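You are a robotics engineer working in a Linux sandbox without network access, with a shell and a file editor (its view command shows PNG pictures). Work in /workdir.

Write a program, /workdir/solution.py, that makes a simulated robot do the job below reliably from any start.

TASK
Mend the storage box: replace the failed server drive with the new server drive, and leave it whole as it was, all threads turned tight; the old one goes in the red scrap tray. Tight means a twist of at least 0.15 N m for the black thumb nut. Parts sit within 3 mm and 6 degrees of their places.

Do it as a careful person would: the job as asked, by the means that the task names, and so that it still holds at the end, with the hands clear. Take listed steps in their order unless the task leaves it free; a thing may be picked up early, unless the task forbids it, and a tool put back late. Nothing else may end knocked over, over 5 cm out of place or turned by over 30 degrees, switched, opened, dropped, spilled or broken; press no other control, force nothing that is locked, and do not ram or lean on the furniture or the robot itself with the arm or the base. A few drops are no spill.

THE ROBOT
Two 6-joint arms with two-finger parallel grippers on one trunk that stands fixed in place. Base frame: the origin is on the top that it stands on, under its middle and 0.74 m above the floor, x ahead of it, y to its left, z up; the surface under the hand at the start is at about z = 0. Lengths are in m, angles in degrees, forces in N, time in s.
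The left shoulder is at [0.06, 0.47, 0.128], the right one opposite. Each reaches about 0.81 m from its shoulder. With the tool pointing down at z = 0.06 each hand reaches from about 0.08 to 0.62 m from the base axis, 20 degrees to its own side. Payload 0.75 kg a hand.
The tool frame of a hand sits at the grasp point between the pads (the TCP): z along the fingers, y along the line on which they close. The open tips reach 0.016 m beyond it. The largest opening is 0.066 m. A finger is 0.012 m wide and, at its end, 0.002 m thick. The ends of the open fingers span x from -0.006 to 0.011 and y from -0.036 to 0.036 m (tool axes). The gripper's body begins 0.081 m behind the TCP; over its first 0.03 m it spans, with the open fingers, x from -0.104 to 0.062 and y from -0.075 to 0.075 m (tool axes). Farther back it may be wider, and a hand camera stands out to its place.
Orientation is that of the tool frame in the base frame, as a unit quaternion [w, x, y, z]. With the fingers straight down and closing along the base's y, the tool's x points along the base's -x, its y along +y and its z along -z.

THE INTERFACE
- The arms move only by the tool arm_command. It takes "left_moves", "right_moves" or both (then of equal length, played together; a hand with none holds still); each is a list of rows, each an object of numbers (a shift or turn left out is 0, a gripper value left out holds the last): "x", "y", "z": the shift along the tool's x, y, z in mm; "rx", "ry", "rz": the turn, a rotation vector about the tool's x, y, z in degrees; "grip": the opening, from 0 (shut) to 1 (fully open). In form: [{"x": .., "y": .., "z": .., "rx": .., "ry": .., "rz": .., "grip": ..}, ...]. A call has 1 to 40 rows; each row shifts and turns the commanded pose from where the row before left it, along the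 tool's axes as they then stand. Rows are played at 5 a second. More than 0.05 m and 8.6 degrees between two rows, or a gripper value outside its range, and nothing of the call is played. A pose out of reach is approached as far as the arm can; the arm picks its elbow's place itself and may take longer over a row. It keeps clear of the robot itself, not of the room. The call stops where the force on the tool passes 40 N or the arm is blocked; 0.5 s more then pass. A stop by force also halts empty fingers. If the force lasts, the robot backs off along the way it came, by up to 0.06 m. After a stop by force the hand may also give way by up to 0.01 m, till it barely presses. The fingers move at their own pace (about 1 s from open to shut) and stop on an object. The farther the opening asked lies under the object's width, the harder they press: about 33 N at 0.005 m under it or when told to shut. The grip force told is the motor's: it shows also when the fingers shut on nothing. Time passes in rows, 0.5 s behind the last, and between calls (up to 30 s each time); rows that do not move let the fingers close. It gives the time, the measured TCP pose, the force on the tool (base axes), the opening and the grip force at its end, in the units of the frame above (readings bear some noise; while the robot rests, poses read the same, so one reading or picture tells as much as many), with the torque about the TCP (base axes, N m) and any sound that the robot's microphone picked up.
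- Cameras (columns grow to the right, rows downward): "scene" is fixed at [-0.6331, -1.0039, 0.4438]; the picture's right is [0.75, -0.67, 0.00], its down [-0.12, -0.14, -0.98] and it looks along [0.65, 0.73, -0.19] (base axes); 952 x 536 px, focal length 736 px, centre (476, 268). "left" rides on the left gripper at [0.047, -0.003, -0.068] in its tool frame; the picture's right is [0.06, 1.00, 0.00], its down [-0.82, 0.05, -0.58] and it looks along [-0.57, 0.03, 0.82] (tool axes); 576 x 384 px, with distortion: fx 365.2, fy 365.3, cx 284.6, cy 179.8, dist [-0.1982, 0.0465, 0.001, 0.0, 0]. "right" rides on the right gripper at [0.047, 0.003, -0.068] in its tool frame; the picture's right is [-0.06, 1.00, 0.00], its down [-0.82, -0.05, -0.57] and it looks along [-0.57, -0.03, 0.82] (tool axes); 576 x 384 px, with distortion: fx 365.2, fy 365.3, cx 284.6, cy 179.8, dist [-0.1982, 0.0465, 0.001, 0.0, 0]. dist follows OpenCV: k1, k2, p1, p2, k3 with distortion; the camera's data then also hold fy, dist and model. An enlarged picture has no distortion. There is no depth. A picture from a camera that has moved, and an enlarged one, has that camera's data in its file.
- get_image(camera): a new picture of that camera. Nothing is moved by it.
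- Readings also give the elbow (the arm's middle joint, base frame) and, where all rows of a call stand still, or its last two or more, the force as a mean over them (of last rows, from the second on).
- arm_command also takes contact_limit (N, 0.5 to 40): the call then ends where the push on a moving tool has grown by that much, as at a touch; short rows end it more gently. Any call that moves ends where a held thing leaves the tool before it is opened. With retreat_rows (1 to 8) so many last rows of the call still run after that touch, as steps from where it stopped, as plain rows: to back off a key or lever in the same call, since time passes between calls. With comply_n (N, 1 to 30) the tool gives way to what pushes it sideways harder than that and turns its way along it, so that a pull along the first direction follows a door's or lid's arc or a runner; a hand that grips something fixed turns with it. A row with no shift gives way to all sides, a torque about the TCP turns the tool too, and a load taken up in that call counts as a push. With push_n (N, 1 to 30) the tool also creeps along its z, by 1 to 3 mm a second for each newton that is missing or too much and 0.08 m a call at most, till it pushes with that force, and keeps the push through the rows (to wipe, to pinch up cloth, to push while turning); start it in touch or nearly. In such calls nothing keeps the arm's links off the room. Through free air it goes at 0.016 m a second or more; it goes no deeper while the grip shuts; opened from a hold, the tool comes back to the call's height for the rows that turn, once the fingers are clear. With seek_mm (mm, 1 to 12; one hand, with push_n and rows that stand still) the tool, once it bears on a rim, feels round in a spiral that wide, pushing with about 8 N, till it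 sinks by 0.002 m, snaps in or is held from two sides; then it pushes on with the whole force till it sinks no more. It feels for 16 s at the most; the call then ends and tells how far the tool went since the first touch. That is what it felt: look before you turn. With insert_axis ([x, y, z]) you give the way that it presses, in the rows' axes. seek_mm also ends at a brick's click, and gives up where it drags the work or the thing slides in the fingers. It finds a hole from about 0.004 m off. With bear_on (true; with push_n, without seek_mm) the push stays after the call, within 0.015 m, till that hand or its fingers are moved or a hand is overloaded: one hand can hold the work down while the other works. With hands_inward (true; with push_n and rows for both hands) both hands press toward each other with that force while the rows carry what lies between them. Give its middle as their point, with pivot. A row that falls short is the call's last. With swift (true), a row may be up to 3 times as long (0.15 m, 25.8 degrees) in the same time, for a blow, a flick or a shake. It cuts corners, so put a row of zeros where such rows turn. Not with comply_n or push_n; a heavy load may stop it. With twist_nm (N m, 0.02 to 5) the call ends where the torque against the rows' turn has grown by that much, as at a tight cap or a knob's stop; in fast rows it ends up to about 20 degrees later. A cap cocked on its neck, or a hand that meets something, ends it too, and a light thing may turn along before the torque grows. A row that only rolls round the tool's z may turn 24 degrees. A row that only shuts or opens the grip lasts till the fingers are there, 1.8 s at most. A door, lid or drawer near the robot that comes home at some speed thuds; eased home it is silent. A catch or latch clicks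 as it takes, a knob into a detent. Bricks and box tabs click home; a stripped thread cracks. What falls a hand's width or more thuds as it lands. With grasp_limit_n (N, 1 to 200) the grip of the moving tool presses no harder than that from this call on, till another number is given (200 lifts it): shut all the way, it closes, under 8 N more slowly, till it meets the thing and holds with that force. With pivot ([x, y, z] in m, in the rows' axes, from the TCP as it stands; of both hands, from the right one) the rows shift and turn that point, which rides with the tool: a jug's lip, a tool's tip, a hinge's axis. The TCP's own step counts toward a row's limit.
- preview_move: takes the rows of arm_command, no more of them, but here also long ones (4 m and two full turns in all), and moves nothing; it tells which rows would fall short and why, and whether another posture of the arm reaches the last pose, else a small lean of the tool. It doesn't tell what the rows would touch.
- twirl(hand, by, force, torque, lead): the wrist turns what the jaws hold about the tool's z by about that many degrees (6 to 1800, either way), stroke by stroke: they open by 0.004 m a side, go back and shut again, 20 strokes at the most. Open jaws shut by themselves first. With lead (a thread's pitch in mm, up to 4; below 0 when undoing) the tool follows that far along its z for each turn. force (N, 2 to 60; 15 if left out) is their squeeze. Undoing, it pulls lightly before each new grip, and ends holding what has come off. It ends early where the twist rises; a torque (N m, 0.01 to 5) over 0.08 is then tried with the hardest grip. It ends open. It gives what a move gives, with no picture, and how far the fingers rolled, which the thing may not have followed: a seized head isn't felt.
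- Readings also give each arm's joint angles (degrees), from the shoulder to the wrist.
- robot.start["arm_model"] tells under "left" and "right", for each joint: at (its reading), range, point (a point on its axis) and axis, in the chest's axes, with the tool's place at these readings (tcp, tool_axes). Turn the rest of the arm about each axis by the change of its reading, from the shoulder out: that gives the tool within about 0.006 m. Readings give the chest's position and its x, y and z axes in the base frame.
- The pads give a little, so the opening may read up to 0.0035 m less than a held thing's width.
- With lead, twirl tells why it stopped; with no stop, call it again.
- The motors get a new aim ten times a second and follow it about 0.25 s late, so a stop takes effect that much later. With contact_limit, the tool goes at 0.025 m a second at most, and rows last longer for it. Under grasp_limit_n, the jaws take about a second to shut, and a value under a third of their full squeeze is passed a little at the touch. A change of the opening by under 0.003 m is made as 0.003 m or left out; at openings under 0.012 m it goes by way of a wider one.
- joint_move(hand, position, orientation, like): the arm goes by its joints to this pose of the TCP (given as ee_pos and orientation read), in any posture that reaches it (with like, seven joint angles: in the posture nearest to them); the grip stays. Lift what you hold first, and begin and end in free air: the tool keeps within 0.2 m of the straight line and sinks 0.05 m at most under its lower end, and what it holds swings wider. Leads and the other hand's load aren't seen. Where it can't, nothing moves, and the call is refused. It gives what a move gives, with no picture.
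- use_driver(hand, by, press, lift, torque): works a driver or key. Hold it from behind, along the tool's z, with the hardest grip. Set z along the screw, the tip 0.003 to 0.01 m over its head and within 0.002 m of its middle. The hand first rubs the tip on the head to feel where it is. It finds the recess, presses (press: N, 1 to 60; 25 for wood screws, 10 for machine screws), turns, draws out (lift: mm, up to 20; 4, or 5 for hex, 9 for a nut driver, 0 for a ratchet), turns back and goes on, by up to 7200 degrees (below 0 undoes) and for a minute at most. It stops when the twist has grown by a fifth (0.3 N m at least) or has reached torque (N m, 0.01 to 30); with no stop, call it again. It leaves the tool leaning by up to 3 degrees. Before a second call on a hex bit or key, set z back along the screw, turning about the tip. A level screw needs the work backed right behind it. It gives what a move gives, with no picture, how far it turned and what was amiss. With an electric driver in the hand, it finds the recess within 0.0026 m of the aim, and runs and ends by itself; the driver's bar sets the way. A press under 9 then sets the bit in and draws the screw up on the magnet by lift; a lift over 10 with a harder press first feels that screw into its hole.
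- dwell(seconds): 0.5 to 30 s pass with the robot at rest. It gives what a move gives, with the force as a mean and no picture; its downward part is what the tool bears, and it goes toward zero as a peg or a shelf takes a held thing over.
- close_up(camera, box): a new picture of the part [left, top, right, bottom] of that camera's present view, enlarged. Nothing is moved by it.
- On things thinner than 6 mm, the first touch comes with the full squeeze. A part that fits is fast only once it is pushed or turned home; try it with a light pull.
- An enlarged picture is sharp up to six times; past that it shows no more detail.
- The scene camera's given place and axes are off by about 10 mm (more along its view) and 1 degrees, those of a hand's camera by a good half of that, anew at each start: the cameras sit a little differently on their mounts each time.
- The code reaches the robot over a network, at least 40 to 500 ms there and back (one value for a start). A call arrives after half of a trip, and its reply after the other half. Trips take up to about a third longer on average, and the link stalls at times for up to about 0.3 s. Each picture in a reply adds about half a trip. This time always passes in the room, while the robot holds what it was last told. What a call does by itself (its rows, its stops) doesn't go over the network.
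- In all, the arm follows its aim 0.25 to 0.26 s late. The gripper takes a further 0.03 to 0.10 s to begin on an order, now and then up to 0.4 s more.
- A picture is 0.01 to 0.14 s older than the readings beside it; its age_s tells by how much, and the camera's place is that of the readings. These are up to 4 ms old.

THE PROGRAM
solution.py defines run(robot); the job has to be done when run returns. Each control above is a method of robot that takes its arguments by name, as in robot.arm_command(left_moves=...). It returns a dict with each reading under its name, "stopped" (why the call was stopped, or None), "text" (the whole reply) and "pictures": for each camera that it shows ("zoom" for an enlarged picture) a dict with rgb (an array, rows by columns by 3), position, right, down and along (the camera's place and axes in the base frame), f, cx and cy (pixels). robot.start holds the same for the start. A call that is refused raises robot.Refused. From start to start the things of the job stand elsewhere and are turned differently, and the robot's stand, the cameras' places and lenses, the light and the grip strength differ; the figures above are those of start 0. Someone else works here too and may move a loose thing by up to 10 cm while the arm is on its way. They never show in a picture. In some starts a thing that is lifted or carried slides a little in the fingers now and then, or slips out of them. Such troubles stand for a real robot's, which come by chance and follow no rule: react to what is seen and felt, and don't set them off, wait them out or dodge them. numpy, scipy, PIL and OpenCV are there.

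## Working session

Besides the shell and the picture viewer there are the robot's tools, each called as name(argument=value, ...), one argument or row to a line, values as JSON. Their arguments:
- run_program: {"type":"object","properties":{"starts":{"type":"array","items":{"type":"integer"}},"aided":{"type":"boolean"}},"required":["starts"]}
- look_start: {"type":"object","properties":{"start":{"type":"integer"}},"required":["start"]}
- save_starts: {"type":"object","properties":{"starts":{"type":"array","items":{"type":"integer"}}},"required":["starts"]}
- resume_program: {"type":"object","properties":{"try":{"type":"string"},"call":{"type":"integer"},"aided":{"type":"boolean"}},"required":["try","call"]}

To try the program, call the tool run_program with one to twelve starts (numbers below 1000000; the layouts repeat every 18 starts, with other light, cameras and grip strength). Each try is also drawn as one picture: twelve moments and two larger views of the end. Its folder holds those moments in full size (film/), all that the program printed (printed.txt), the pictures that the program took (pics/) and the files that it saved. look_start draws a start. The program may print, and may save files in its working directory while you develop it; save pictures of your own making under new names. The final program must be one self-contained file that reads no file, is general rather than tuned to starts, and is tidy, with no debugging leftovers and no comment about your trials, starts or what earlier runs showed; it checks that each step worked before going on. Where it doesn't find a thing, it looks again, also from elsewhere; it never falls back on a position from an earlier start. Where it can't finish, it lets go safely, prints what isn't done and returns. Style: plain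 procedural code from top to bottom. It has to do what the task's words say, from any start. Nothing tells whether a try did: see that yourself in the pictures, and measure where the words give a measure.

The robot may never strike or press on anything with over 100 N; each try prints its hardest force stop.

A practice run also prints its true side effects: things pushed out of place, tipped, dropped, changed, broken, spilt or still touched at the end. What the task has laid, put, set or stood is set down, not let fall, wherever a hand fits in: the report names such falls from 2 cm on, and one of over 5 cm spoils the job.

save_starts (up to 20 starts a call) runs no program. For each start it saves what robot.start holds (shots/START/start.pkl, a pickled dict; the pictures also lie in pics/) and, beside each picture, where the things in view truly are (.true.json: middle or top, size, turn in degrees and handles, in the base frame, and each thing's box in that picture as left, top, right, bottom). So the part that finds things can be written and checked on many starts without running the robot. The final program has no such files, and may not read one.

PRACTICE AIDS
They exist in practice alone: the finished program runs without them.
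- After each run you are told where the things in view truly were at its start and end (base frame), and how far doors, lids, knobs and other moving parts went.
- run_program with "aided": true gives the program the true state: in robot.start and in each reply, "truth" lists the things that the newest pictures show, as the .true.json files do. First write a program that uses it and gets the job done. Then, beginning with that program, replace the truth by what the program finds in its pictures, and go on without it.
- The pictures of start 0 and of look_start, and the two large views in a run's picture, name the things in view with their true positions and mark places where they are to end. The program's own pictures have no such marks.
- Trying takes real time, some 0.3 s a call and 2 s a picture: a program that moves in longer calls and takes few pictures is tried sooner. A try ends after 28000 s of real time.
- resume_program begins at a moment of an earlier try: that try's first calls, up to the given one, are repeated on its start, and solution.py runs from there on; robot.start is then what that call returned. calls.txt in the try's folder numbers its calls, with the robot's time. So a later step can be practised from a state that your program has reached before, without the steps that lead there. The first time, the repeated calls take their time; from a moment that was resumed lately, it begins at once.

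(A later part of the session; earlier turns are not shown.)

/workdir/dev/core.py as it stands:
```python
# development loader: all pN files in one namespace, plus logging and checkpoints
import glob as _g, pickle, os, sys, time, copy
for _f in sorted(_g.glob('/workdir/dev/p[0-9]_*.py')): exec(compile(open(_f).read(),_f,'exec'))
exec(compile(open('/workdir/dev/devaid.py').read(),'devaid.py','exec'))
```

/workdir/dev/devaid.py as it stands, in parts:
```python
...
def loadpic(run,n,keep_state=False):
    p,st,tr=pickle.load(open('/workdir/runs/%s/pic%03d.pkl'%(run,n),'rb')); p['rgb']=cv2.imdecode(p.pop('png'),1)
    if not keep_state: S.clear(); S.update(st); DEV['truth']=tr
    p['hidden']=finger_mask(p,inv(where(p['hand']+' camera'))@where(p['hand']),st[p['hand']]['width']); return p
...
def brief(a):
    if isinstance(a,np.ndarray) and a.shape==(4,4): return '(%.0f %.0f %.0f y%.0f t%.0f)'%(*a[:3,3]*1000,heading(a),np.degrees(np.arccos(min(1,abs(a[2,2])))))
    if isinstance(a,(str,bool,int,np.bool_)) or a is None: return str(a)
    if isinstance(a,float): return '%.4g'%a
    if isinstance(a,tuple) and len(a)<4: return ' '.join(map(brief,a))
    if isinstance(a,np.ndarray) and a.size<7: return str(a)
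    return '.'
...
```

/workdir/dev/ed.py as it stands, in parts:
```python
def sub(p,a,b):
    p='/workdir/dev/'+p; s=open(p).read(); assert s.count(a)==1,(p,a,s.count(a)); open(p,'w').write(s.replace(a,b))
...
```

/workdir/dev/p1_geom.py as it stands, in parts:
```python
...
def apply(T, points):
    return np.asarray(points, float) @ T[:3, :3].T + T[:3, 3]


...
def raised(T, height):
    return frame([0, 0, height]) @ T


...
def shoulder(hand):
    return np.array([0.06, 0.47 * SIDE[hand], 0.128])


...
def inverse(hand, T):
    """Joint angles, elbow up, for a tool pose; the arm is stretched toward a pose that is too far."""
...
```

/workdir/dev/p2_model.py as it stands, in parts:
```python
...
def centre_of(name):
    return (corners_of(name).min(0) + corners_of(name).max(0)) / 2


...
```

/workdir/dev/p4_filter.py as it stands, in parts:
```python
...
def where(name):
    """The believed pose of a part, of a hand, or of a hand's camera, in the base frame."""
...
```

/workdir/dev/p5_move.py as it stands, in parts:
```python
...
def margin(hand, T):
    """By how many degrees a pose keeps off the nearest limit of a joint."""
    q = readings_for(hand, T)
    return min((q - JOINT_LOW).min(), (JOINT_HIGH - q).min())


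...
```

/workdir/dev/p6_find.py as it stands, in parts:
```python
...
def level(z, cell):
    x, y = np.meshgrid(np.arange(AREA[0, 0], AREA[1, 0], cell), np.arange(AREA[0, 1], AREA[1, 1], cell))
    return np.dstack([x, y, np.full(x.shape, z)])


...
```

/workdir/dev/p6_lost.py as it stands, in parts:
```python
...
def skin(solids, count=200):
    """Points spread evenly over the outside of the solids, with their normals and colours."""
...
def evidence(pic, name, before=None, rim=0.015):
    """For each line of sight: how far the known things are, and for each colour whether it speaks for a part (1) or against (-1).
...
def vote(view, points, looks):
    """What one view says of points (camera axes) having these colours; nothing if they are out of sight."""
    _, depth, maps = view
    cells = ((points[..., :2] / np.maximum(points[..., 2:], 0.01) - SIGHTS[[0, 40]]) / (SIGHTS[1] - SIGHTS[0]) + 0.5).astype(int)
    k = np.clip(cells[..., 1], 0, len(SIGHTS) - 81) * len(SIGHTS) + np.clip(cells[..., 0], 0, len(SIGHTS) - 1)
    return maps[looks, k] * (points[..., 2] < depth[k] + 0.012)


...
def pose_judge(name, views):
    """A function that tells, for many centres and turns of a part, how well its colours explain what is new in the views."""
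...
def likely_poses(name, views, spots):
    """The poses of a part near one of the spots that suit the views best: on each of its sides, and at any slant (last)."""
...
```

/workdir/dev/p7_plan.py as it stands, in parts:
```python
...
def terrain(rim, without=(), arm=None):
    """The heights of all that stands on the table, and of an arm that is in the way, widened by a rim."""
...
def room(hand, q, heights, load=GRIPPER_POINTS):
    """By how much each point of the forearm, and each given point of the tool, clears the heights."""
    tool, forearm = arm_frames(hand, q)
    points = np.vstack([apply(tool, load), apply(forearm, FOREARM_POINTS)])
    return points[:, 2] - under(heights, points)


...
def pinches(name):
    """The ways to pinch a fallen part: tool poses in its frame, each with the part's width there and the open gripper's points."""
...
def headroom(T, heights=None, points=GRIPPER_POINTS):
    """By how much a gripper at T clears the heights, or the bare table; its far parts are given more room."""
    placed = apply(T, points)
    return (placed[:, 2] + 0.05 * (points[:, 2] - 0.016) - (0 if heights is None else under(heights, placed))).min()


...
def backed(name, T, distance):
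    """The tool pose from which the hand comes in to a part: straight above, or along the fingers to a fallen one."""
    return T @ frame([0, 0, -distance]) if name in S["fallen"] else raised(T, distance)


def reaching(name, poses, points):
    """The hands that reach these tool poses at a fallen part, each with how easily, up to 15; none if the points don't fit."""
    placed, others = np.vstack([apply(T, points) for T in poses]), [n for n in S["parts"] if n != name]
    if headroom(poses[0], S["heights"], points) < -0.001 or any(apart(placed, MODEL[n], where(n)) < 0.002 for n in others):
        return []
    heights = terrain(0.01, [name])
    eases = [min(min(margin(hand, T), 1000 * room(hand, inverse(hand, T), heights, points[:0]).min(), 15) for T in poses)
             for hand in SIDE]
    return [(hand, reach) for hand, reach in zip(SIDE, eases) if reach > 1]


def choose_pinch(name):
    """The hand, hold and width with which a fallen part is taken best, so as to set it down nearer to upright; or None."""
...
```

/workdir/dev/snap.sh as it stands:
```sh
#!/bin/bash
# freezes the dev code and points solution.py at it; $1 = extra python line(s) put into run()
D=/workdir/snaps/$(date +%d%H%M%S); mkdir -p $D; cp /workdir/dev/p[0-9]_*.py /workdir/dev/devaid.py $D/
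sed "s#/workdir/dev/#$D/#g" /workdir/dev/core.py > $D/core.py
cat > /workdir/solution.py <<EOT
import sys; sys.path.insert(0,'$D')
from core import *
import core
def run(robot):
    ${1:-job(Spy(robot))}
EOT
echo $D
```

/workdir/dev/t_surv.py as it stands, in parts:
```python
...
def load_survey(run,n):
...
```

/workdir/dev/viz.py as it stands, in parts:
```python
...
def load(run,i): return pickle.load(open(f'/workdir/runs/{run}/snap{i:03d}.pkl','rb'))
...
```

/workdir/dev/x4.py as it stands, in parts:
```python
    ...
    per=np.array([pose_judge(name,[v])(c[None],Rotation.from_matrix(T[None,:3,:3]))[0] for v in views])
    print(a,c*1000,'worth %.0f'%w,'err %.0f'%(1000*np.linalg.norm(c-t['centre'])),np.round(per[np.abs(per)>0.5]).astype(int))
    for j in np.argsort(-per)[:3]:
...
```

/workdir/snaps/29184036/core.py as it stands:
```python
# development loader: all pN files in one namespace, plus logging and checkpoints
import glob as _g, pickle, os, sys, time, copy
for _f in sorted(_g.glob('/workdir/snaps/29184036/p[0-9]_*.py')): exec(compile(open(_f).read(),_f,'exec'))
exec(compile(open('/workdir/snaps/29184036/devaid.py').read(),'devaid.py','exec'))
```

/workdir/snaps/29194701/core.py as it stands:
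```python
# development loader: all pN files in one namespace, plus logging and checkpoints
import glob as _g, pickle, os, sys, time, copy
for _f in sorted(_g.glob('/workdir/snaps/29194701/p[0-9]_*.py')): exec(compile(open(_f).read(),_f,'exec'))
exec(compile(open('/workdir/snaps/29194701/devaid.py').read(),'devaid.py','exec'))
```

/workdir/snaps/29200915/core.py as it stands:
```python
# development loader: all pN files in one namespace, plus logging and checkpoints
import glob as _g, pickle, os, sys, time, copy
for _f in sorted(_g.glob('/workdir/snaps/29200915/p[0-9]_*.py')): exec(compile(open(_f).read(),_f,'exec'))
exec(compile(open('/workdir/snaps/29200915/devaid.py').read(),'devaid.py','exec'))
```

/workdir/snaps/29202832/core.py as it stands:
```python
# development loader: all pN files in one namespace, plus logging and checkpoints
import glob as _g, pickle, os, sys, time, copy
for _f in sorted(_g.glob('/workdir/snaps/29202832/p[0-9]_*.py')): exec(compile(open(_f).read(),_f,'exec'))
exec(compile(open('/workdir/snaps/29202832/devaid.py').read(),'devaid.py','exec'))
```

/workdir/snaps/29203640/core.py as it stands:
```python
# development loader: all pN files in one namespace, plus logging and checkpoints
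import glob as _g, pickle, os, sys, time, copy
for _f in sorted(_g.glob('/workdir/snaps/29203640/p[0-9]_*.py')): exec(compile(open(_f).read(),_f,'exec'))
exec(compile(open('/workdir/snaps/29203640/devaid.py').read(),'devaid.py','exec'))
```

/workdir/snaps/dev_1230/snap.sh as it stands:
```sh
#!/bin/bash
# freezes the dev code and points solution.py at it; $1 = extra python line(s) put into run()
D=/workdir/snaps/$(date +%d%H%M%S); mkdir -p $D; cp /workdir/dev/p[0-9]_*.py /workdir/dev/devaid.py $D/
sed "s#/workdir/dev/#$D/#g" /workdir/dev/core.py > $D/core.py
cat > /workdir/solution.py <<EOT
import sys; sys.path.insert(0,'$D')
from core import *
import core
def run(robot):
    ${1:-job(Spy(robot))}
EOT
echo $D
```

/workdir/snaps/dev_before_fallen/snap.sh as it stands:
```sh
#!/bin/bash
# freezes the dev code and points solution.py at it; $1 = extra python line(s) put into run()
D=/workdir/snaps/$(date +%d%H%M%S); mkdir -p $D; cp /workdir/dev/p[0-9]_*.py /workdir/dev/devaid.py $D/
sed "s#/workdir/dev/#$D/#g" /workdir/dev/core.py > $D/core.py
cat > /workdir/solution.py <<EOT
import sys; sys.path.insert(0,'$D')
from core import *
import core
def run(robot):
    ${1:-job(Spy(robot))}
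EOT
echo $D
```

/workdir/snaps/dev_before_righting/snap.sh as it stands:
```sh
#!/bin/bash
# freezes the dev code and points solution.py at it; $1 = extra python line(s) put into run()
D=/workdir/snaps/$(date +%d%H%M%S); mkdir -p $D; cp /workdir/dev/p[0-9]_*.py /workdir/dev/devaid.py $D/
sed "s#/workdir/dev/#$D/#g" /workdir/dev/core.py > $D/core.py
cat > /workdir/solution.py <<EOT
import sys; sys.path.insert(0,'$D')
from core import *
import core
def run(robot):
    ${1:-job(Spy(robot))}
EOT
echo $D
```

```bash
cd /workdir/dev; export OMP_NUM_THREADS=1 OPENBLAS_NUM_THREADS=1; grep -n "def review" -A16 p6_find.py; sed -n 436,460p ../runs/067_start126/trace.txt | cut -c1-160; cat > x5.py <<'E'
import sys
from t_surv import *
core.trace=lambda *a:0
run='067_start126'; name,pics,t,k=load_survey(run,42)
spots=np.vstack([level(z, 0.01).reshape(-1, 3) for z in np.arange(0.008, 0.22, 0.016)])
def rep(tag,views):
    ps=likely_poses(name,views,spots); T=ps[0][0]; c=apply(T,centre_of(name)); j=pose_judge(name,views)
    print(tag,c*1000,'worth %.0f'%j(c[None],Rotation.from_matrix(T[None,:3,:3]))[0],'err %.0f'%(1000*np.linalg.norm(c-t['centre'])),'true gain',sum(vote(v,apply(v[0],np.array([t['centre']]))[:,None],np.unique(skin(MODEL[name])[2])).max(1) for v in views))
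views=[evidence(p,name,b) for p,b in zip(pics,S['survey'])]
rep('offline',views)
print([p['n'] for p in pics])
st=pickle.load(open('/workdir/runs/%s/case010.pkl'%run,'rb'))[3]
E
python3 x5.py
```

```text
77:def review(pics, name=None, least=0.7):
78-    """Go through earlier pictures with what is known now; gives the number of the part's edge points that matched."""
79-    matched = 0
80-    for pic in pics:
81-        note_joints(pic["hand"], pic["q"])
82-        found = name and see(pic, name, least)
83-        matched += found["count"] if found else 0
84-        pic["eye"] = inv(where(pic["hand"] + " camera"))
85-    take_reply(S["reply"])
86-    return matched
87-
88-
89-def shown(pic, name):
90-    """The share of a part that lies in a picture."""
91-    return in_view(pic, apply(pic["eye"] @ where(name), lattice(assembly(name), 0.02)))[1].mean()
92-
93-
   pic 12 r right nut 0.00 n0 e0.09 [ 0. -0.  0. -0. -0.  0.] REJECTED
   pic 14 r right nut 0.00 n0 e0.04 [-0. -0.  0. -0.  0. -0.] REJECTED
   pic 16 r right nut 0.00 n0 e0.09 [ 0. -0.  0. -0.  0. -0.] REJECTED
   guess (88 -715 18 y37 t77) -0.22 -> (88 -715 18 y37 t77) -0.22 worth 0.000
   FOUND right nut [p10 no t0/90 e244] [0.172, -0.491, 0.011]
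   = travel right (260 -460 320 y-177 t0) -> None [ 1.  -0.2 -2.4] F[-1.8 -0.9 -0.4] w66.0 #275
   > survey #275
   pic 17 l chassis 0.87 n115 e0.87 [-10.1   4.5  -6.7   0.3   0.8   0.4] 
   pic 23 l chassis 0.83 n92 e0.78 [ 3.7 -1.  -1.4  0.   0.2 -0.4] 
   pic 24 l chassis 0.87 n167 e0.80 [ 0.4 -0.3 -0.6 -0.1  0.2  0.1] 
   pic 25 l chassis 0.94 n71 e0.92 [-0.  -0.1 -0.1  0.  -0.  -0. ] 
   pic 26 l chassis 0.96 n168 e0.91 [ 0.5  0.3  1.1  0.  -0.1 -0. ] 
   pic 27 l chassis 1.00 n96 e1.00 [ 0.1  0.3  0.3  0.  -0.  -0.1] 
   pic 28 l chassis 0.93 n53 e0.90 [-0.1  0.4  0.1  0.   0.  -0. ] 
   pic 32 r chassis 0.89 n59 e0.75 [ 1.4 -0.6 -0.9  0.5 -0.2  0.3] 
   pic 33 r chassis 0.86 n126 e0.83 [ 2.2 -0.3  0.6 -0.1  0.2 -0.3] 
   pic 34 r chassis 1.00 n47 e1.00 [-0.3 -0.4 -0.   0.   0.2  0.1] 
   pic 37 r chassis 1.00 n35 e1.00 [ 1.3 -1.2 -0.8 -0.1 -0.2 -0.1] 
   pic 38 r chassis 0.86 n185 e0.81 [ 0.3 -0.3  0.3  0.  -0.2  0.1] 
   pic 39 r chassis 0.89 n161 e0.85 [-0.  -0.2  0.1  0.2 -0.2  0. ] 
   pic 40 r chassis 1.00 n59 e1.00 [ 0.3  0.1 -0.   0.  -0.  -0.1] 
   likely [(32, np.float64(-1.0), False), (30, np.float64(1.0), False), (29, np.float64(0.0), False), (26, np.float64(0.0), False), (26, np.float64(-0.8), False
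   = travel left (52 230 191 y100 t5) -> None [ 4.2 -0.9 -3.4] F[-0.3 -0.5 -0.6] w65.6 #327
   = travel left (268 214 192 y20 t25) -> None [-3.5 -1.2 -2.6] F[-1.9  1.  -1.7] w65.6 #330
   = travel left (65 112 212 y-120 t15) -> None [ 0.8  0.1 -0.2] F[ 1.5 -3.8  0.2] w65.6 #334
offline [ 172.9366 -488.1024   10.1565] worth 83 err 3 true gain [0.]
[17, 18, 19, 20, 21, 22, 23, 24, 25, 26, 27, 28, 29, 30, 31, 32, 33, 34, 35, 36, 37, 38, 39, 40]
```

```bash
cd /workdir/dev; export OMP_NUM_THREADS=1 OPENBLAS_NUM_THREADS=1; cat ed.py; python3 - <<'E'
from ed import sub
sub('p7_plan.py','''    heights = terrain(0.01, [name])
    eases = [min(min(margin(hand, T), 1000 * room(hand, inverse(hand, T), heights, points[:0]).min(), 15) for T in poses)
             for hand in SIDE]
    return [(hand, reach) for hand, reach in zip(SIDE, eases) if reach > 1]
''','''    heights, wrist, found = terrain(0.01, [name]), apply(poses[0], [0, 0, -HAND]), []
    for hand in SIDE:
        reach = min(min(margin(hand, T), 1000 * room(hand, inverse(hand, T), heights, points[:0]).min(), 15) for T in poses)
        if reach > 1 and np.linalg.norm((wrist - shoulder(hand))[:2]) > 0.2:  # nearer in, the gripper meets the arm's foot
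            found.append((hand, reach))
    return found
''')
E
cat > x5.py <<'E'
from core import *
import core,glob
core.trace=lambda *a:0
run='067_start126'
name,eyes,poses,st,t=pickle.load(open('/workdir/runs/%s/case114.pkl'%run,'rb'))
n=int(sorted(glob.glob('/workdir/runs/%s/pic1*.pkl'%run))[0][-7:-4])
loadpic(run,121); s1=dict(S); S.update(st); S.update({k:s1[k] for k in('x','P','parts','block')})
print(brief(where(name)))
h,hold,w=choose_pinch(name); T=where(name)@hold; print(h,brief(T),np.linalg.norm((apply(T,[0,0,-HAND])-shoulder(h))[:2]))
E
python3 x5.py; grep -n "travel right\|line right" ../runs/066_start126/trace.txt | cut -c1-140 | sed -n 1,16p
```

```text
def sub(p,a,b):
    p='/workdir/dev/'+p; s=open(p).read(); assert s.count(a)==1,(p,a,s.count(a)); open(p,'w').write(s.replace(a,b))
def cut(p,a,b,new):
    p='/workdir/dev/'+p; s=open(p).read(); assert s.count(a)==1,(p,a,s.count(a)); i=s.index(a); j=s.index(b,i) if b else len(s); open(p,'w').write(s[:i]+new+s[j:])
(187 -493 12 y-100 t90)
2:   = line right (325 -629 146 y-158 t1) -> None [-1.3 -0.  -1.3] F[-0.5  0.2 -0.7] w8.0 #245
3:  = travel right (260 -460 320 y-177 t0) -> None [-1.3  0.5  0.1] F[ 0.1 -0.2 -0.2] w66.0 #246
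6:   = travel right (176 -464 222 y100 t15) -> None [ 0.3  0.1 -0.2] F[-0.1 -0.2  0.2] w66.0 #247
7:   = travel right (145 -641 157 y-100 t25) -> None [ 1.4  2.7 -1.5] F[ 1.2 -1.3 -0.9] w66.0 #250
8:    = line right (147 -638 246 y-100 t26) -> None [-1.8 -0.8  0.4] F[-0.7  1.6 -1.5] w66.0 #253
9:    = line right (153 -336 157 y100 t25) -> None [ 0.1 -0.1  0.7] F[ 0.3 -1.9 -0.7] w66.0 #255
10:   = travel right (153 -336 157 y100 t25) -> None [ 0.1 -0.1  0.7] F[ 0.3 -1.9 -0.7] w66.0 #255
11:    = line right (153 -336 246 y100 t25) -> None [-0.   0.  -0.5] F[-0.3  1.   0.1] w66.0 #258
12:    = line right (220 -574 201 y-60 t5) -> None [ 0.3 -1.2  1. ] F[-0.8 -0.9 -1.5] w66.0 #261
13:   = travel right (220 -574 201 y-60 t5) -> None [ 0.3 -1.2  1. ] F[-0.8 -0.9 -1.5] w66.0 #261
75:     = line right (205 -496 56 y170 t27) -> None [2.2 0.  0.1] F[-0.4  0.3 -1.4] w40.0 #265
76:    = travel right (205 -496 56 y170 t27) -> None [2.2 0.  0.1] F[-0.4  0.3 -1.4] w40.0 #265
78:    = line right (197 -495 39 y170 t27) -> None [1.3 0.1 1.2] F[ 0.   1.5 -1.8] w40.0 #267
81:    = line right (187 -493 20 y170 t27) -> None [ 0.6 -0.5  3.4] F[-1.   1.3 -0.7] w40.0 #270
85:   = line right (187 -493 61 y170 t27) -> None [  1.2  -0.1 -27.5] F[-2.3 -1.3 -6.6] w21.2 #278
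91:   = line right (188 -493 61 y170 t27) -> stopped in row 2 (right hand): the force on the tool changed by as much as was asked; the commaTraceback (most recent call last):
  File "/workdir/dev/x5.py", line 9, in <module>
    h,hold,w=choose_pinch(name); T=where(name)@hold; print(h,brief(T),np.linalg.norm((apply(T,[0,0,-HAND])-shoulder(h))[:2]))
    ^^^^^^^^
TypeError: cannot unpack non-iterable NoneType object
```

```bash
cd /workdir/dev; export OMP_NUM_THREADS=1 OPENBLAS_NUM_THREADS=1; cat p2_model.py | sed -n 60,150p; sed -n 60,76p ../runs/066_start126/trace.txt | cut -c1-160 | grep -v "pic "
```

```text
def bounds(solid):
    g = solid[1]
    return g.reshape(2, 3) if len(g) == 6 else np.array([np.r_[g[:2] - g[2], g[3]], np.r_[g[:2] + g[2], g[4]]])


def lattice(solids, step):
    """Points that fill the solids, about a step apart."""
    return np.vstack([list(itertools.product(*[np.linspace(a, b, int((b - a) / step) + 2) for a, b in bounds(solid).T]))
                      for solid in solids])


def corners_of(name):
    """The corners of a part's boxes, and points round the rims of its cylinders."""
    ring = np.array([rot([0, 0, turn])[:2, 0] for turn in range(0, 360, 15)])
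    return np.vstack([lattice([(kind, g)], 1) if len(g) == 6 else [np.r_[p, z] for p in g[:2] + g[2] * ring for z in g[3:]]
                      for kind, g, _ in MODEL[name]])


def centre_of(name):
    return (corners_of(name).min(0) + corners_of(name).max(0)) / 2


def resting(name, R):
    """The pose in which a part, turned by R, touches the table with its centre over the origin."""
    return frame(-np.r_[(R @ centre_of(name))[:2], (corners_of(name) @ R[2]).min()], R)


BOTH = (1, -1)
NUTS, BAYS = ("left nut", "right nut"), ("drive 1", "drive 2", "drive 3", "drive 4")
MODEL = {
    "chassis": [box(-109.8, 109.8, -51.7, 51.7, 0, 67.5, "dark")] + [cylinder(90 * s, 0, 2.5, 67.5, 156.5, "grey") for s in BOTH],
    "hood": shell(110, 52, 3, 83, (80, 83), "light") + [lump(-36, 36, -8, 8, 101, 112, "dark")]
            + [lump(24 * s, 36 * s, -7.5, 7.5, 83, 101, "dark") for s in BOTH],
    "bridge": [box(50.6 * s, 100 * s, -26, 26, 0, 3, "light") for s in BOTH] + [box(-50.6, 50.6, -24.8, 24.8, 3, 17.5, "dark")]
              + [lump(-50.6, 50.6, -26, 26, 0, 0.5, "light"), lump(-50.6, 50.6, -26, 26, 0.5, 3, "dark")]
              + [disc(26 * s, 0, 5.3, 17.6, "light") for s in BOTH] + [cylinder(90 * s, 0, 7.9, 3, 18, "light") for s in BOTH],
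    "bar": [box(-100, 100, -12, 12, 2, 14, "orange"), lump(-78, 78, -12, 12, 0, 2, "dark")],
    "tray": shell(70, 85, 5, 35, (0, 4), "red"),
    "holder": [box(-22, 22, -50, 50, 0, 4, "dark"), box(-12, 12, -40, 40, 4, 30, "dark")],
    "old drive": drive("red"),
    **{name: drive("blue") for name in BAYS + ("new drive",)},
    **{name: [cylinder(0, 0, 11.9, 3, 15, "dark"), cylinder(0, 0, 7.5, 0, 3, "dark")] for name in NUTS},
}
NUT_HOLES = [disc(0, 0, 2.5, z, "hole") for z in (0, 15)]
SEAT = {"hood": frame([0, 0, 0.068]), "bridge": frame([0, 0, 0.130]), "bar": frame([0, 0, 0.116]),
        "left nut": frame([-ROD, 0, 0.151]), "right nut": frame([ROD, 0, 0.151]),
        **{name: frame([0.036 * k - 0.054, 0, 0.016]) for k, name in enumerate(BAYS)}}

FULL_OPENING = 0.066
GRIPPER, FOREARM_SHAPE = gripper(FULL_OPENING), [box(-35, 35, -35, 35, -300, 30, "dark")]
GRIPPER_POINTS, FOREARM_POINTS = lattice(GRIPPER, 0.03), lattice(FOREARM_SHAPE, 0.04)

# How each part is taken: the grasp point's height over its foot, the tool's turns and leans, how far aside of the middle
# it may be held at need, the opening before the grip, the width in it, and the lift that frees the part from the box.
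GRIP = {
    "hood": dict(height=0.103, turns=(0, 180), leans=(0, 10, 20, 30, -10), aside=0, opening=0.045, width=0.0147, lift=0.10),
    "bridge": dict(height=0.0195, turns=(0, 180), leans=(0, 10, -10), aside=0.026, opening=0.066, width=0.05, lift=0.04),
    "bar": dict(height=0.0185, turns=(0, 180), leans=(0, 10, -10), aside=0.06, opening=0.04, width=0.023, lift=0.055),
    **{name: dict(height=0.096, turns=(90, -90), leans=(0, 10, 20, 30, -10), aside=0, opening=0.024, width=0.0145, lift=0.11)
       for name in ("old drive", "new drive")},
    **{name: dict(height=0.0195, turns=range(0, 360, 30), leans=(0,), aside=0, opening=0.04, width=0.022, lift=0.02)
       for name in NUTS},
}
# For a fallen part: where it may be pinched (a point, the turn from its y to the line between the pads, the width there),
# the sides that it can stand on (as turns about its z), and how far it may lean when it is set on its foot.
ACROSS, THROUGH = ORIGIN, np.array([90, 0, 0])
PINCHES = {
    "hood": [([0, 0, 106.5], [turn, 0, 0], 14) for turn in (0, 25, -25, 60, -60)] + [([0, 50.5 * s, 14], ACROSS, 2) for s in BOTH],
    "bridge": [([x, 0, 9.5], ACROSS, 50) for x in (0, 35, -35)] + [([26 * s, 16 * t, 9], THROUGH, 17) for s in BOTH for t in BOTH],
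    "bar": [([x, 0, z], ACROSS, 23) for x in (0, 45, -45) for z in (8.5, 6)]
           + [([x, y, 7], THROUGH, 13) for x in (0, 45, -45) for y in (0, 7, -7)],
    **{name: [([0, y, z], [0, 0, 90], 14.5) for y in (0, 21, -21) for z in (14, 50, 86)] for name in ("old drive", "new drive")},
    **{name: [([0, 0, z], [0, 0, turn], 22) for z in (6.5, 9) for turn in range(0, 180, 30)] + [([0, 0, 7.5], THROUGH, 14)]
       for name in NUTS},
}
SIDES = {"hood": (0, 90, 180, 270), "bridge": (), **{name: (90, 270) for name in ("bar", "old drive", "new drive")},
         **{name: range(0, 360, 30) for name in NUTS}}
TOPPLE = {"hood": 10, "bridge": 60, "bar": 60, "old drive": 0, "new drive": 0, **{name: 35 for name in NUTS}}
MARGINS = ((0.05, 10), (0.035, 6), (0.02, 2))  # the bare rim and the ease asked of a spot on the table, from ample to scant
PAD = 0.01  # how far beyond the TCP the pads bear on a part
FULL_TRAY = [box(-45, 45, -70, 70, 0, 105, "red")]  # the room that the old drive may take up in the tray
OPEN_POINTS = {name: lattice(gripper(grip["opening"]), 0.025) for name, grip in GRIP.items()}
ON_RODS = {"bar": 0.039, "bridge": 0.027, "hood": 0.008}  # how far over its seat each would lie on the rods' tips
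STROKE, PITCH, TIGHT = 300, 0.0008, 0.235  # the twist aimed at has a margin over the 0.15 N m asked for

SLACK = np.array([0.04, 0.03, 0.04, 0.1, 0.07, 0.1])
STIFFNESS = np.array([0.75, 4.4, 3.6, 0.9, 1.9, 0.31])
FIXED, SEATED = np.zeros(6), np.array([0.4, 0.4, 0.2, 0.1, 0.1, 0.2])
AREA, CELL, HIGHEST = np.array([[-0.15, -1.0], [0.75, 1.0]]), 0.005, 0.28
   guess (174 -491 15 y48 t0) -1.00 -> (174 -491 15 y48 t0) -1.00 worth 44.735
   guess (174 -491 0 y121 t0) 1.00 -> (174 -491 0 y121 t0) 1.00 worth 47.145
   FOUND right nut [p2 ok t90/90 e8] [0.172, -0.491, 0.011]
  = choose_pinch right nut -> right (0 8 0 y90 t63) 0.022  #263
  > pick right right nut (0 8 0 y90 t63) #263
   > reach_for right right nut (0 8 0 y90 t63) #263
     = line right (205 -496 56 y170 t27) -> None [2.2 0.  0.1] F[-0.4  0.3 -1.4] w40.0 #265
    = travel right (205 -496 56 y170 t27) -> None [2.2 0.  0.1] F[-0.4  0.3 -1.4] w40.0 #265
```

```bash
cd /workdir/dev; export OMP_NUM_THREADS=1 OPENBLAS_NUM_THREADS=1; cat > x5.py <<'E'
from core import *
import core,glob
core.trace=lambda *a:0
np.set_printoptions(precision=3,suppress=True)
for run,case,n in (('067_start126',114,121),('066_start126',2,9)):
    name,eyes,poses,st,t=pickle.load(open('/workdir/runs/%s/case%03d.pkl'%(run,case),'rb'))
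    loadpic(run,n); s1=dict(S); S.update(st); S.update({k:s1[k] for k in('x','P','parts','block')})
    print(run,brief(where(name)),apply(where(name),centre_of(name)),where(name)[:3,2],t)
    heights=terrain(0.01,[name])
    for hold,w,pts in pinches(name):
        T=where(name)@hold
        if headroom(T)>-0.01 and T[2,2]<-0.5:
            r=np.linalg.norm((apply(T,[0,0,-HAND])-shoulder('right'))[:2])
            if r>0.19: print(brief(T),'w',w,'r %.3f'%r,'head %.4f'%headroom(T,S['heights'],pts),'margin',[round(margin('right',X)) for X in (T,backed(name,T,0.04),raised(T,0.04))],'room %.3f'%room('right',inverse('right',T),heights,pts[:0]).min())
E
python3 x5.py | cut -c1-250 | head -50
```

```text
067_start126 (187 -493 12 y-100 t90) [ 0.179 -0.492  0.012] [-0.984  0.176 -0.005] {'name': 'black thumb nut', 'centre': [0.172, -0.491, 0.011], 'size': [0.024, 0.024, 0.015], 'yaw': 80.0, 'tilt': 90, 'foot_top_z': [-0.005, 0.027]}
(187 -493 20 y170 t27) w 0.022 r 0.219 head -0.0103 margin [18, 24, 21] room 0.153
(183 -492 22 y-10 t27) w 0.022 r 0.215 head 0.0034 margin [-5, -5, -5] room 0.155
(188 -493 19 y170 t36) w 0.022 r 0.246 head -0.0088 margin [22, 29, 25] room 0.136
(185 -492 21 y-10 t36) w 0.022 r 0.243 head 0.0030 margin [-5, -5, -5] room 0.139
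(189 -493 18 y170 t45) w 0.022 r 0.271 head -0.0074 margin [27, 34, 28] room 0.073
(186 -493 20 y-10 t45) w 0.022 r 0.269 head 0.0028 margin [-5, -5, -5] room 0.096
(187 -493 19 y-10 t54) w 0.022 r 0.290 head -0.0021 margin [-5, -5, -5] room 0.049
(184 -492 20 y170 t27) w 0.022 r 0.216 head -0.0103 margin [17, 23, 20] room 0.153
(181 -492 22 y-10 t27) w 0.022 r 0.212 head -0.0107 margin [-5, -5, -5] room 0.155
(185 -493 19 y170 t36) w 0.022 r 0.244 head -0.0088 margin [22, 28, 24] room 0.136
(182 -492 21 y-10 t36) w 0.022 r 0.241 head -0.0094 margin [-5, -5, -5] room 0.139
(186 -493 18 y170 t45) w 0.022 r 0.269 head -0.0074 margin [26, 33, 28] room 0.093
(183 -492 20 y-10 t45) w 0.022 r 0.266 head -0.0081 margin [-5, -5, -5] room 0.096
(185 -492 19 y-10 t54) w 0.022 r 0.288 head -0.0068 margin [-5, -5, -5] room 0.049
(181 -483 18 y-100 t45) w 0.014 r 0.192 head -0.0558 margin [11, 16, 13] room 0.117
(181 -485 19 y80 t54) w 0.014 r 0.207 head -0.0533 margin [8, 10, 13] room 0.096
(178 -498 19 y-100 t54) w 0.014 r 0.208 head -0.0173 margin [-1, 2, 5] room 0.096
(178 -497 20 y-100 t45) w 0.014 r 0.190 head -0.0173 margin [5, 7, 11] room 0.119
(178 -500 18 y80 t45) w 0.014 r 0.192 head -0.0166 margin [11, 16, 13] room 0.117
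066_start126 (187 -493 12 y-100 t90) [ 0.18  -0.492  0.012] [-0.985  0.173 -0.003] {'name': 'black thumb nut', 'centre': [0.172, -0.491, 0.011], 'size': [0.024, 0.024, 0.015], 'yaw': 80.0, 'tilt': 90, 'foot_top_z': [-0.005, 0.027]}
(187 -493 20 y170 t27) w 0.022 r 0.219 head 0.0038 margin [18, 24, 21] room 0.153
(183 -493 22 y-10 t27) w 0.022 r 0.215 head 0.0033 margin [-5, -5, -5] room 0.155
(188 -494 19 y170 t36) w 0.022 r 0.247 head -0.0089 margin [22, 29, 25] room 0.136
(185 -493 21 y-10 t36) w 0.022 r 0.244 head 0.0029 margin [-5, -5, -5] room 0.138
(189 -494 18 y170 t45) w 0.022 r 0.272 head -0.0075 margin [27, 34, 28] room 0.073
(186 -493 20 y-10 t45) w 0.022 r 0.269 head 0.0027 margin [-5, -5, -5] room 0.096
(187 -493 19 y-10 t54) w 0.022 r 0.291 head -0.0023 margin [-5, -5, -5] room 0.048
(184 -493 20 y170 t27) w 0.022 r 0.217 head -0.0104 margin [17, 23, 20] room 0.153
(181 -492 22 y-10 t27) w 0.022 r 0.213 head -0.0108 margin [-5, -5, -5] room 0.155
(185 -493 19 y170 t36) w 0.022 r 0.245 head -0.0089 margin [22, 28, 24] room 0.136
(182 -493 21 y-10 t36) w 0.022 r 0.241 head -0.0095 margin [-5, -5, -5] room 0.138
(186 -493 18 y170 t45) w 0.022 r 0.269 head -0.0075 margin [26, 33, 28] room 0.092
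(184 -493 20 y-10 t45) w 0.022 r 0.267 head -0.0082 margin [-5, -5, -5] room 0.095
(185 -493 19 y-10 t54) w 0.022 r 0.288 head -0.0069 margin [-5, -5, -5] room 0.048
(181 -484 18 y-100 t45) w 0.014 r 0.192 head -0.0358 margin [10, 16, 13] room 0.116
(181 -485 19 y80 t54) w 0.014 r 0.207 head -0.0533 margin [7, 10, 13] room 0.096
(178 -499 19 y-100 t54) w 0.014 r 0.209 head -0.0174 margin [0, 2, 5] room 0.096
(179 -498 20 y-100 t45) w 0.014 r 0.191 head -0.0174 margin [5, 7, 11] room 0.119
(178 -500 18 y80 t45) w 0.014 r 0.194 head -0.0167 margin [11, 17, 13] room 0.116
```

```bash
cd /workdir; dev/snap.sh "exp_rod(robot,[('bar',0),('bar',0),('bridge',25)])"
```

```text
/workdir/snaps/29205301
```

run_program(
  starts=[134,136],
  aided=true,
)

```text
start 134: the program ran to its end; ended at 1084 s after 500 calls; force stops 0; side effects: wj nas fans is still touched; picture: runs/068_start134/film.png
truly, at the start (base frame, m): storage box chassis middle [0.248, -0.067, 0.079], turned -63.0 degrees; storage box hood middle [0.248, -0.067, 0.125], turned -63.0 degrees; new server drive middle [0.258, -0.245, 0.054], turned -90.0 degrees; black thumb nut middle [0.207, 0.013, 0.158], turned -63.0 degrees; black thumb nut middle [0.289, -0.147, 0.158], turned -63.0 degrees; scrap tray top [0.293, 0.245, 0.004], turned -90.0 degrees; red scrap tray middle [0.293, 0.245, 0.018], turned -90.0 degrees; leaflet middle [0.612, -0.269, 0.133], turned -81.0 degrees
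truly, at the end (base frame, m): storage box chassis middle [0.248, -0.067, 0.079], turned -63.0 degrees; orange clamp bar middle [0.218, -0.705, 0.007], turned -149.0 degrees; fan bridge middle [0.27, -0.06, 0.135], turned -77.0 degrees; storage box hood middle [0.353, -0.423, 0.056], turned 0.0 degrees; server drive middle [0.223, -0.019, 0.066], turned -63.0 degrees; server drive middle [0.24, -0.051, 0.066], turned -63.0 degrees; new server drive middle [0.258, -0.245, 0.054], turned -90.0 degrees; server drive middle [0.273, -0.115, 0.066], turned -63.0 degrees; black thumb nut middle [0.37, -0.561, 0.008], turned -39.0 degrees; failed server drive middle [0.256, -0.083, 0.066], turned -63.0 degrees; scrap tray top [0.293, 0.245, 0.004], turned -90.0 degrees; red scrap tray middle [0.293, 0.245, 0.018], turned -90.0 degrees; leaflet middle [0.612, -0.269, 0.133], turned -81.0 degrees
bar 0: [p91 ok t10/80 e162] [p95 ok t180/80 e156] [p104 ok t0/0 e4] [p108 ok t0/0 e4] done (0, 0.007)
bar 0: toss failed the bar isn't where it was
bridge 25: [p125 ok t174/6 e18] TROUBLE #496 p131 the fingers didn't close on the bridge; TROUBLE #499 p131 the left arm was stopped: stopped in row 10 (left hand): the arm was blocked (hand on something outside); the commanded pose is now the measured one;

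start 136: the program ran to its end; ended at 1113 s after 496 calls; force stops 0; side effects: none; picture: runs/068_start136/film.png
truly, at the start (base frame, m): storage box chassis middle [0.186, -0.027, 0.079], turned -88.0 degrees; storage box hood middle [0.186, -0.027, 0.125], turned -88.0 degrees; new server drive middle [0.108, -0.295, 0.054], turned -90.0 degrees; black thumb nut middle [0.182, 0.063, 0.158], turned -88.0 degrees; black thumb nut middle [0.19, -0.117, 0.158], turned -88.0 degrees; red scrap tray middle [0.143, 0.195, 0.018], turned -90.0 degrees; leaflet middle [0.316, -0.486, 0.133], turned -84.0 degrees
truly, at the end (base frame, m): storage box chassis middle [0.186, -0.027, 0.079], turned -88.0 degrees; orange clamp bar middle [0.431, 0.547, 0.007], turned 179.0 degrees; fan bridge middle [0.347, 0.359, 0.009], turned 0.0 degrees; storage box hood middle [0.428, -0.16, 0.056], turned 1.0 degrees; server drive middle [0.183, 0.027, 0.066], turned -88.0 degrees; server drive middle [0.185, -0.009, 0.066], turned -88.0 degrees; new server drive middle [0.108, -0.295, 0.054], turned -90.0 degrees; server drive middle [0.188, -0.081, 0.066], turned -88.0 degrees; black thumb nut middle [0.405, 0.201, 0.008], turned 66.0 degrees; failed server drive middle [0.186, -0.045, 0.066], turned -88.0 degrees; red scrap tray middle [0.143, 0.195, 0.018], turned -90.0 degrees; leaflet middle [0.316, -0.486, 0.133], turned -84.0 degrees
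bar 0: [p91 ok t0/0 e3] [p95 ok t1/0 e4] [p104 ok t0/0 e3] done (0, 0.007)
bar 0: toss failed the bar isn't where it was
bridge 25: [p121 ok t6/6 e2] [p130 ok t0/0 e2] done (0, 0.009)
```

```bash
cd /workdir/runs/068_start134; n=$(grep -n "==== TOSS" trace.txt | head -1 | cut -d: -f1); tail -n +$n trace.txt | grep -v " pic [0-9]\|= line\|= settle\|= travel" | cut -c1-190 | head -120
```

```text
 ==== TOSS bar 0
 > fetch bar . #350
  = choose_grasp bar (229 -679 0 y-0 t0) -> right (0 0 18 y180 t0) (229 -679 0 y-0 t0)  #350
  > locate bar right #350
  = choose_grasp bar (229 -679 0 y-0 t0) -> right (0 0 18 y180 t0) (229 -679 0 y-0 t0)  #353
  > pick right bar (0 0 18 y180 t0) #353
   > reach_for right bar (0 0 18 y180 t0) #353
   = close_on right bar -> None F[-0.3  1.2 -0.2] w22.9 #364
   = check_hold bar . -> None off seat [ 537.2 -297.2  -71.5   -0.6   -0.4   62.8] #366
 = free_spot right bar -> (230 -680 0 y0 t0)  #366
 > free_hands #370
   [372 arm_command] heard: thud
 > recover bar #372
  > find_fallen bar #372
   likely [(402, np.float64(-1.0), True), (399, np.float64(-1.0), False), (343, np.float64(-0.8), False), (147, np.float64(0.0), False), (-1, np.float64(1.0), False), (-65, np.float64(0.0), 
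   guess (275 -584 13 y173 t4) -1.00 -> (273 -590 9 y173 t4) -1.00 worth 0.646
   guess (275 -583 -1 y173 t4) 1.00 -> (275 -580 -2 y174 t10) 0.98 worth 0.738
   guess (275 -584 14 y-7 t0) -1.00 -> (268 -587 14 y-6 t1) -1.00 worth 0.530
   guess (270 -586 18 y174 t34) -0.83 -> (271 -592 18 y174 t34) -0.83 worth 0.278
   guess (271 -578 18 y-6 t34) -0.83 -> (274 -575 18 y-6 t34) -0.83 worth 0.611
   guess (236 -675 0 y-42 t0) 1.00 -> (236 -675 0 y-42 t0) 1.00 worth 0.014
   guess (236 -675 14 y-42 t0) -1.00 -> (236 -675 14 y-42 t0) -1.00 worth 0.011
   FOUND bar [p91 ok t10/80 e162] [0.232, -0.683, 0.124]
   likely [(648, np.float64(-1.0), False), (645, np.float64(-1.0), True), (518, np.float64(-0.8), False), (301, np.float64(0.0), False), (289, np.float64(1.0), False), (-67, np.float64(0.0),
   guess (272 -582 14 y174 t0) -1.00 -> (269 -587 14 y175 t0) -1.00 worth 0.842
   guess (275 -582 -2 y-7 t1) 1.00 -> (274 -584 -2 y-6 t2) 1.00 worth 0.689
   guess (272 -585 18 y174 t34) -0.83 -> (274 -582 18 y174 t34) -0.83 worth 0.533
   guess (273 -577 18 y-6 t34) -0.83 -> (267 -587 18 y-7 t34) -0.83 worth 0.564
   guess (275 -580 -2 y174 t11) 0.98 -> (274 -583 -2 y174 t5) 1.00 worth 0.647
   FOUND bar [p95 ok t180/80 e156] [0.232, -0.683, 0.124]
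  = choose_pinch bar -> right (-7 0 -1 y0 t36) 0.023  #390
  > pick right bar (-7 0 -1 y0 t36) #390
   > reach_for right bar (-7 0 -1 y0 t36) #390
   = close_on right bar -> None F[ 2.5  4.7 12.6] w23.2 #404
   = check_hold bar . -> None off seat [ 479.4 -220.6  -65.3   87.6 -157.     1.8] #406
  = free_spot right bar -> (285 -663 86 y29 t60)  #406
  > set_down right bar (285 -663 86 y29 t60) #406
   = check_hold bar . -> None off seat [ 553.4 -240.3   11.1  -48.9   44.7   83.3] #409
   > tip_down right bar #411
    [412 STOPPED] stopped in row 13 (right hand): the force on the tool changed by as much as was asked; the commanded pose now lies on the row's line, as far along as the tool got
    [412 arm_command] stopped in row 13 (right hand): the force on the tool changed by as much as was asked; the commanded pose now lies on the row's line, as far along as the tool got
   > let_go right bar #412
  > find_fallen bar #414
   likely [(495, np.float64(1.0), True), (492, np.float64(1.0), False), (367, np.float64(0.0), False), (319, np.float64(-0.8), False), (216, np.float64(-1.0), False), (8, np.float64(0.0), Fa
   guess (267 -666 1 y-149 t16) 0.96 -> (269 -670 2 y-150 t2) 1.00 worth 0.886
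   guess (269 -670 15 y-149 t16) -0.96 -> (269 -670 20 y-150 t5) -1.00 worth 0.660
   guess (266 -668 0 y31 t0) 1.00 -> (270 -671 0 y30 t0) 1.00 worth 0.984
   guess (274 -675 78 y31 t31) 0.85 -> (271 -671 78 y31 t31) 0.86 worth 0.375
   guess (267 -679 90 y31 t31) -0.85 -> (273 -684 91 y31 t28) -0.88 worth 0.430
   FOUND bar [p104 ok t0/0 e4] [0.274, -0.671, 0.007]
   likely [(741, np.float64(0.9), True), (706, np.float64(1.0), False), (508, np.float64(0.0), False), (441, np.float64(-0.8), False), (308, np.float64(-1.0), False), (-28, np.float64(0.0), 
   guess (272 -674 3 y-151 t30) 0.87 -> (270 -671 1 y-150 t2) 1.00 worth 0.822
   guess (268 -668 15 y-151 t30) -0.87 -> (271 -669 16 y-150 t17) -0.96 worth 0.587
   guess (270 -670 0 y30 t0) 1.00 -> (270 -671 0 y30 t0) 1.00 worth 0.937
   guess (270 -671 14 y30 t0) -1.00 -> (274 -678 13 y33 t2) -1.00 worth 0.344
   FOUND bar [p108 ok t0/0 e4] [0.274, -0.671, 0.007]
 ==== TOSS bar 0
 > fetch bar . #434
  = choose_grasp bar (270 -671 0 y30 t0) -> right (0 0 18 y180 t0) (270 -671 0 y30 t0)  #434
  > locate bar right #434
  = choose_grasp bar (269 -670 0 y30 t0) -> right (0 0 18 y180 t0) (269 -670 0 y30 t0)  #436
  > pick right bar (0 0 18 y180 t0) #436
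   > reach_for right bar (0 0 18 y180 t0) #436
 > free_hands #439
 ==== TOSS bridge 25
 > fetch bridge . #442
  = choose_grasp bridge (489 -659 0 y0 t0) -> right (0 0 20 y180 t0) (282 -55 130 y-88 t0)  #442
  > locate bridge right #442
  = choose_grasp bridge (487 -659 0 y-0 t0) -> right (0 0 20 y180 t0) (282 -55 130 y-88 t0)  #444
  > pick right bridge (0 0 20 y180 t0) #444
   > reach_for right bridge (0 0 20 y180 t0) #444
   = close_on right bridge -> None F[-1.6  1.6 -0.1] w49.0 #453
   = check_hold bridge . -> None off seat [611.7 182.2 -92.5  -0.3   0.4  87.7] #455
 > watch right bridge 1 #457
 = check_hold bridge . -> None off seat [ 0.2 -1.9 42.3  0.8 -2.  -0. ] #460
 = check_hold bridge . -> None off seat [ 0.9 -1.3 32.  -0.1 -0.3 -0.2] #464
 = feel_about right (283 -54 176 y93 t1) -> None [-1.5 -1.1 -3.4 -0.4  0.3  0.1] F[-1.4 -3.3 -4.5] w49.0 #467
 = check_hold bridge . -> None off seat [ 0.3  0.1 24.   0.  -0.2  0.1] #470
 > free_hands #474
 > recover bridge #476
  > find_fallen bridge #476
   likely [(399, np.float64(-0.8), True), (241, np.float64(-0.8), False), (200, np.float64(1.0), False), (193, np.float64(-1.0), False), (136, np.float64(0.0), False), (81, np.float64(0.0), 
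   guess (120 20 57 y92 t37) -0.80 -> (120 20 57 y92 t37) -0.80 worth 0.012
   guess (112 27 43 y92 t37) 0.80 -> (112 27 43 y92 t37) 0.80 worth 0.008
   guess (281 -56 68 y-87 t0) 1.00 -> (274 -50 73 y-87 t9) 0.99 worth 0.257
   guess (281 -56 86 y-87 t0) -1.00 -> (282 -55 116 y-88 t6) -0.99 worth 0.721
   FOUND bridge [p125 ok t174/6 e18] [0.286, -0.057, 0.125]
  = choose_pinch bridge -> left (-33 -23 9 y126 t90) 0.017  #484
  > pick left bridge (-33 -23 9 y126 t90) #484
   > reach_for left bridge (-33 -23 9 y126 t90) #484
 TROUBLE the fingers didn't close on the bridge
 TRUTH trouble chassis[-3  2 -1] hood[-2  2  0] bridge[  9   4 -18] at [0.272, -0.059, 0.125] tray[-4  4 -1] new drive[-2  2  0] left nut[-4  3 -1] right nut[-126 -838    0] at [0.495, 0.278
 > free_hands #497
    [499 STOPPED] stopped in row 10 (left hand): the arm was blocked (hand on something outside); the commanded pose is now the measured one
    [499 arm_command] stops so far: 1 | stopped in row 10 (left hand): the arm was blocked (hand on something outside); the commanded pose is now the measured one
 TROUBLE the left arm was stopped: stopped in row 10 (left hand): the arm was blocked (hand on something outside); the commanded pose is now the measured one
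 TRUTH trouble chassis[-3  2 -1] hood[-2  2  0] bridge[ 11   5 -28] TILT7 at [0.27, -0.06, 0.135] tray[-4  4 -1] new drive[-2  2  0] left nut[-4  3 -1] right nut[-126 -838    0] at [0.495, 0
```

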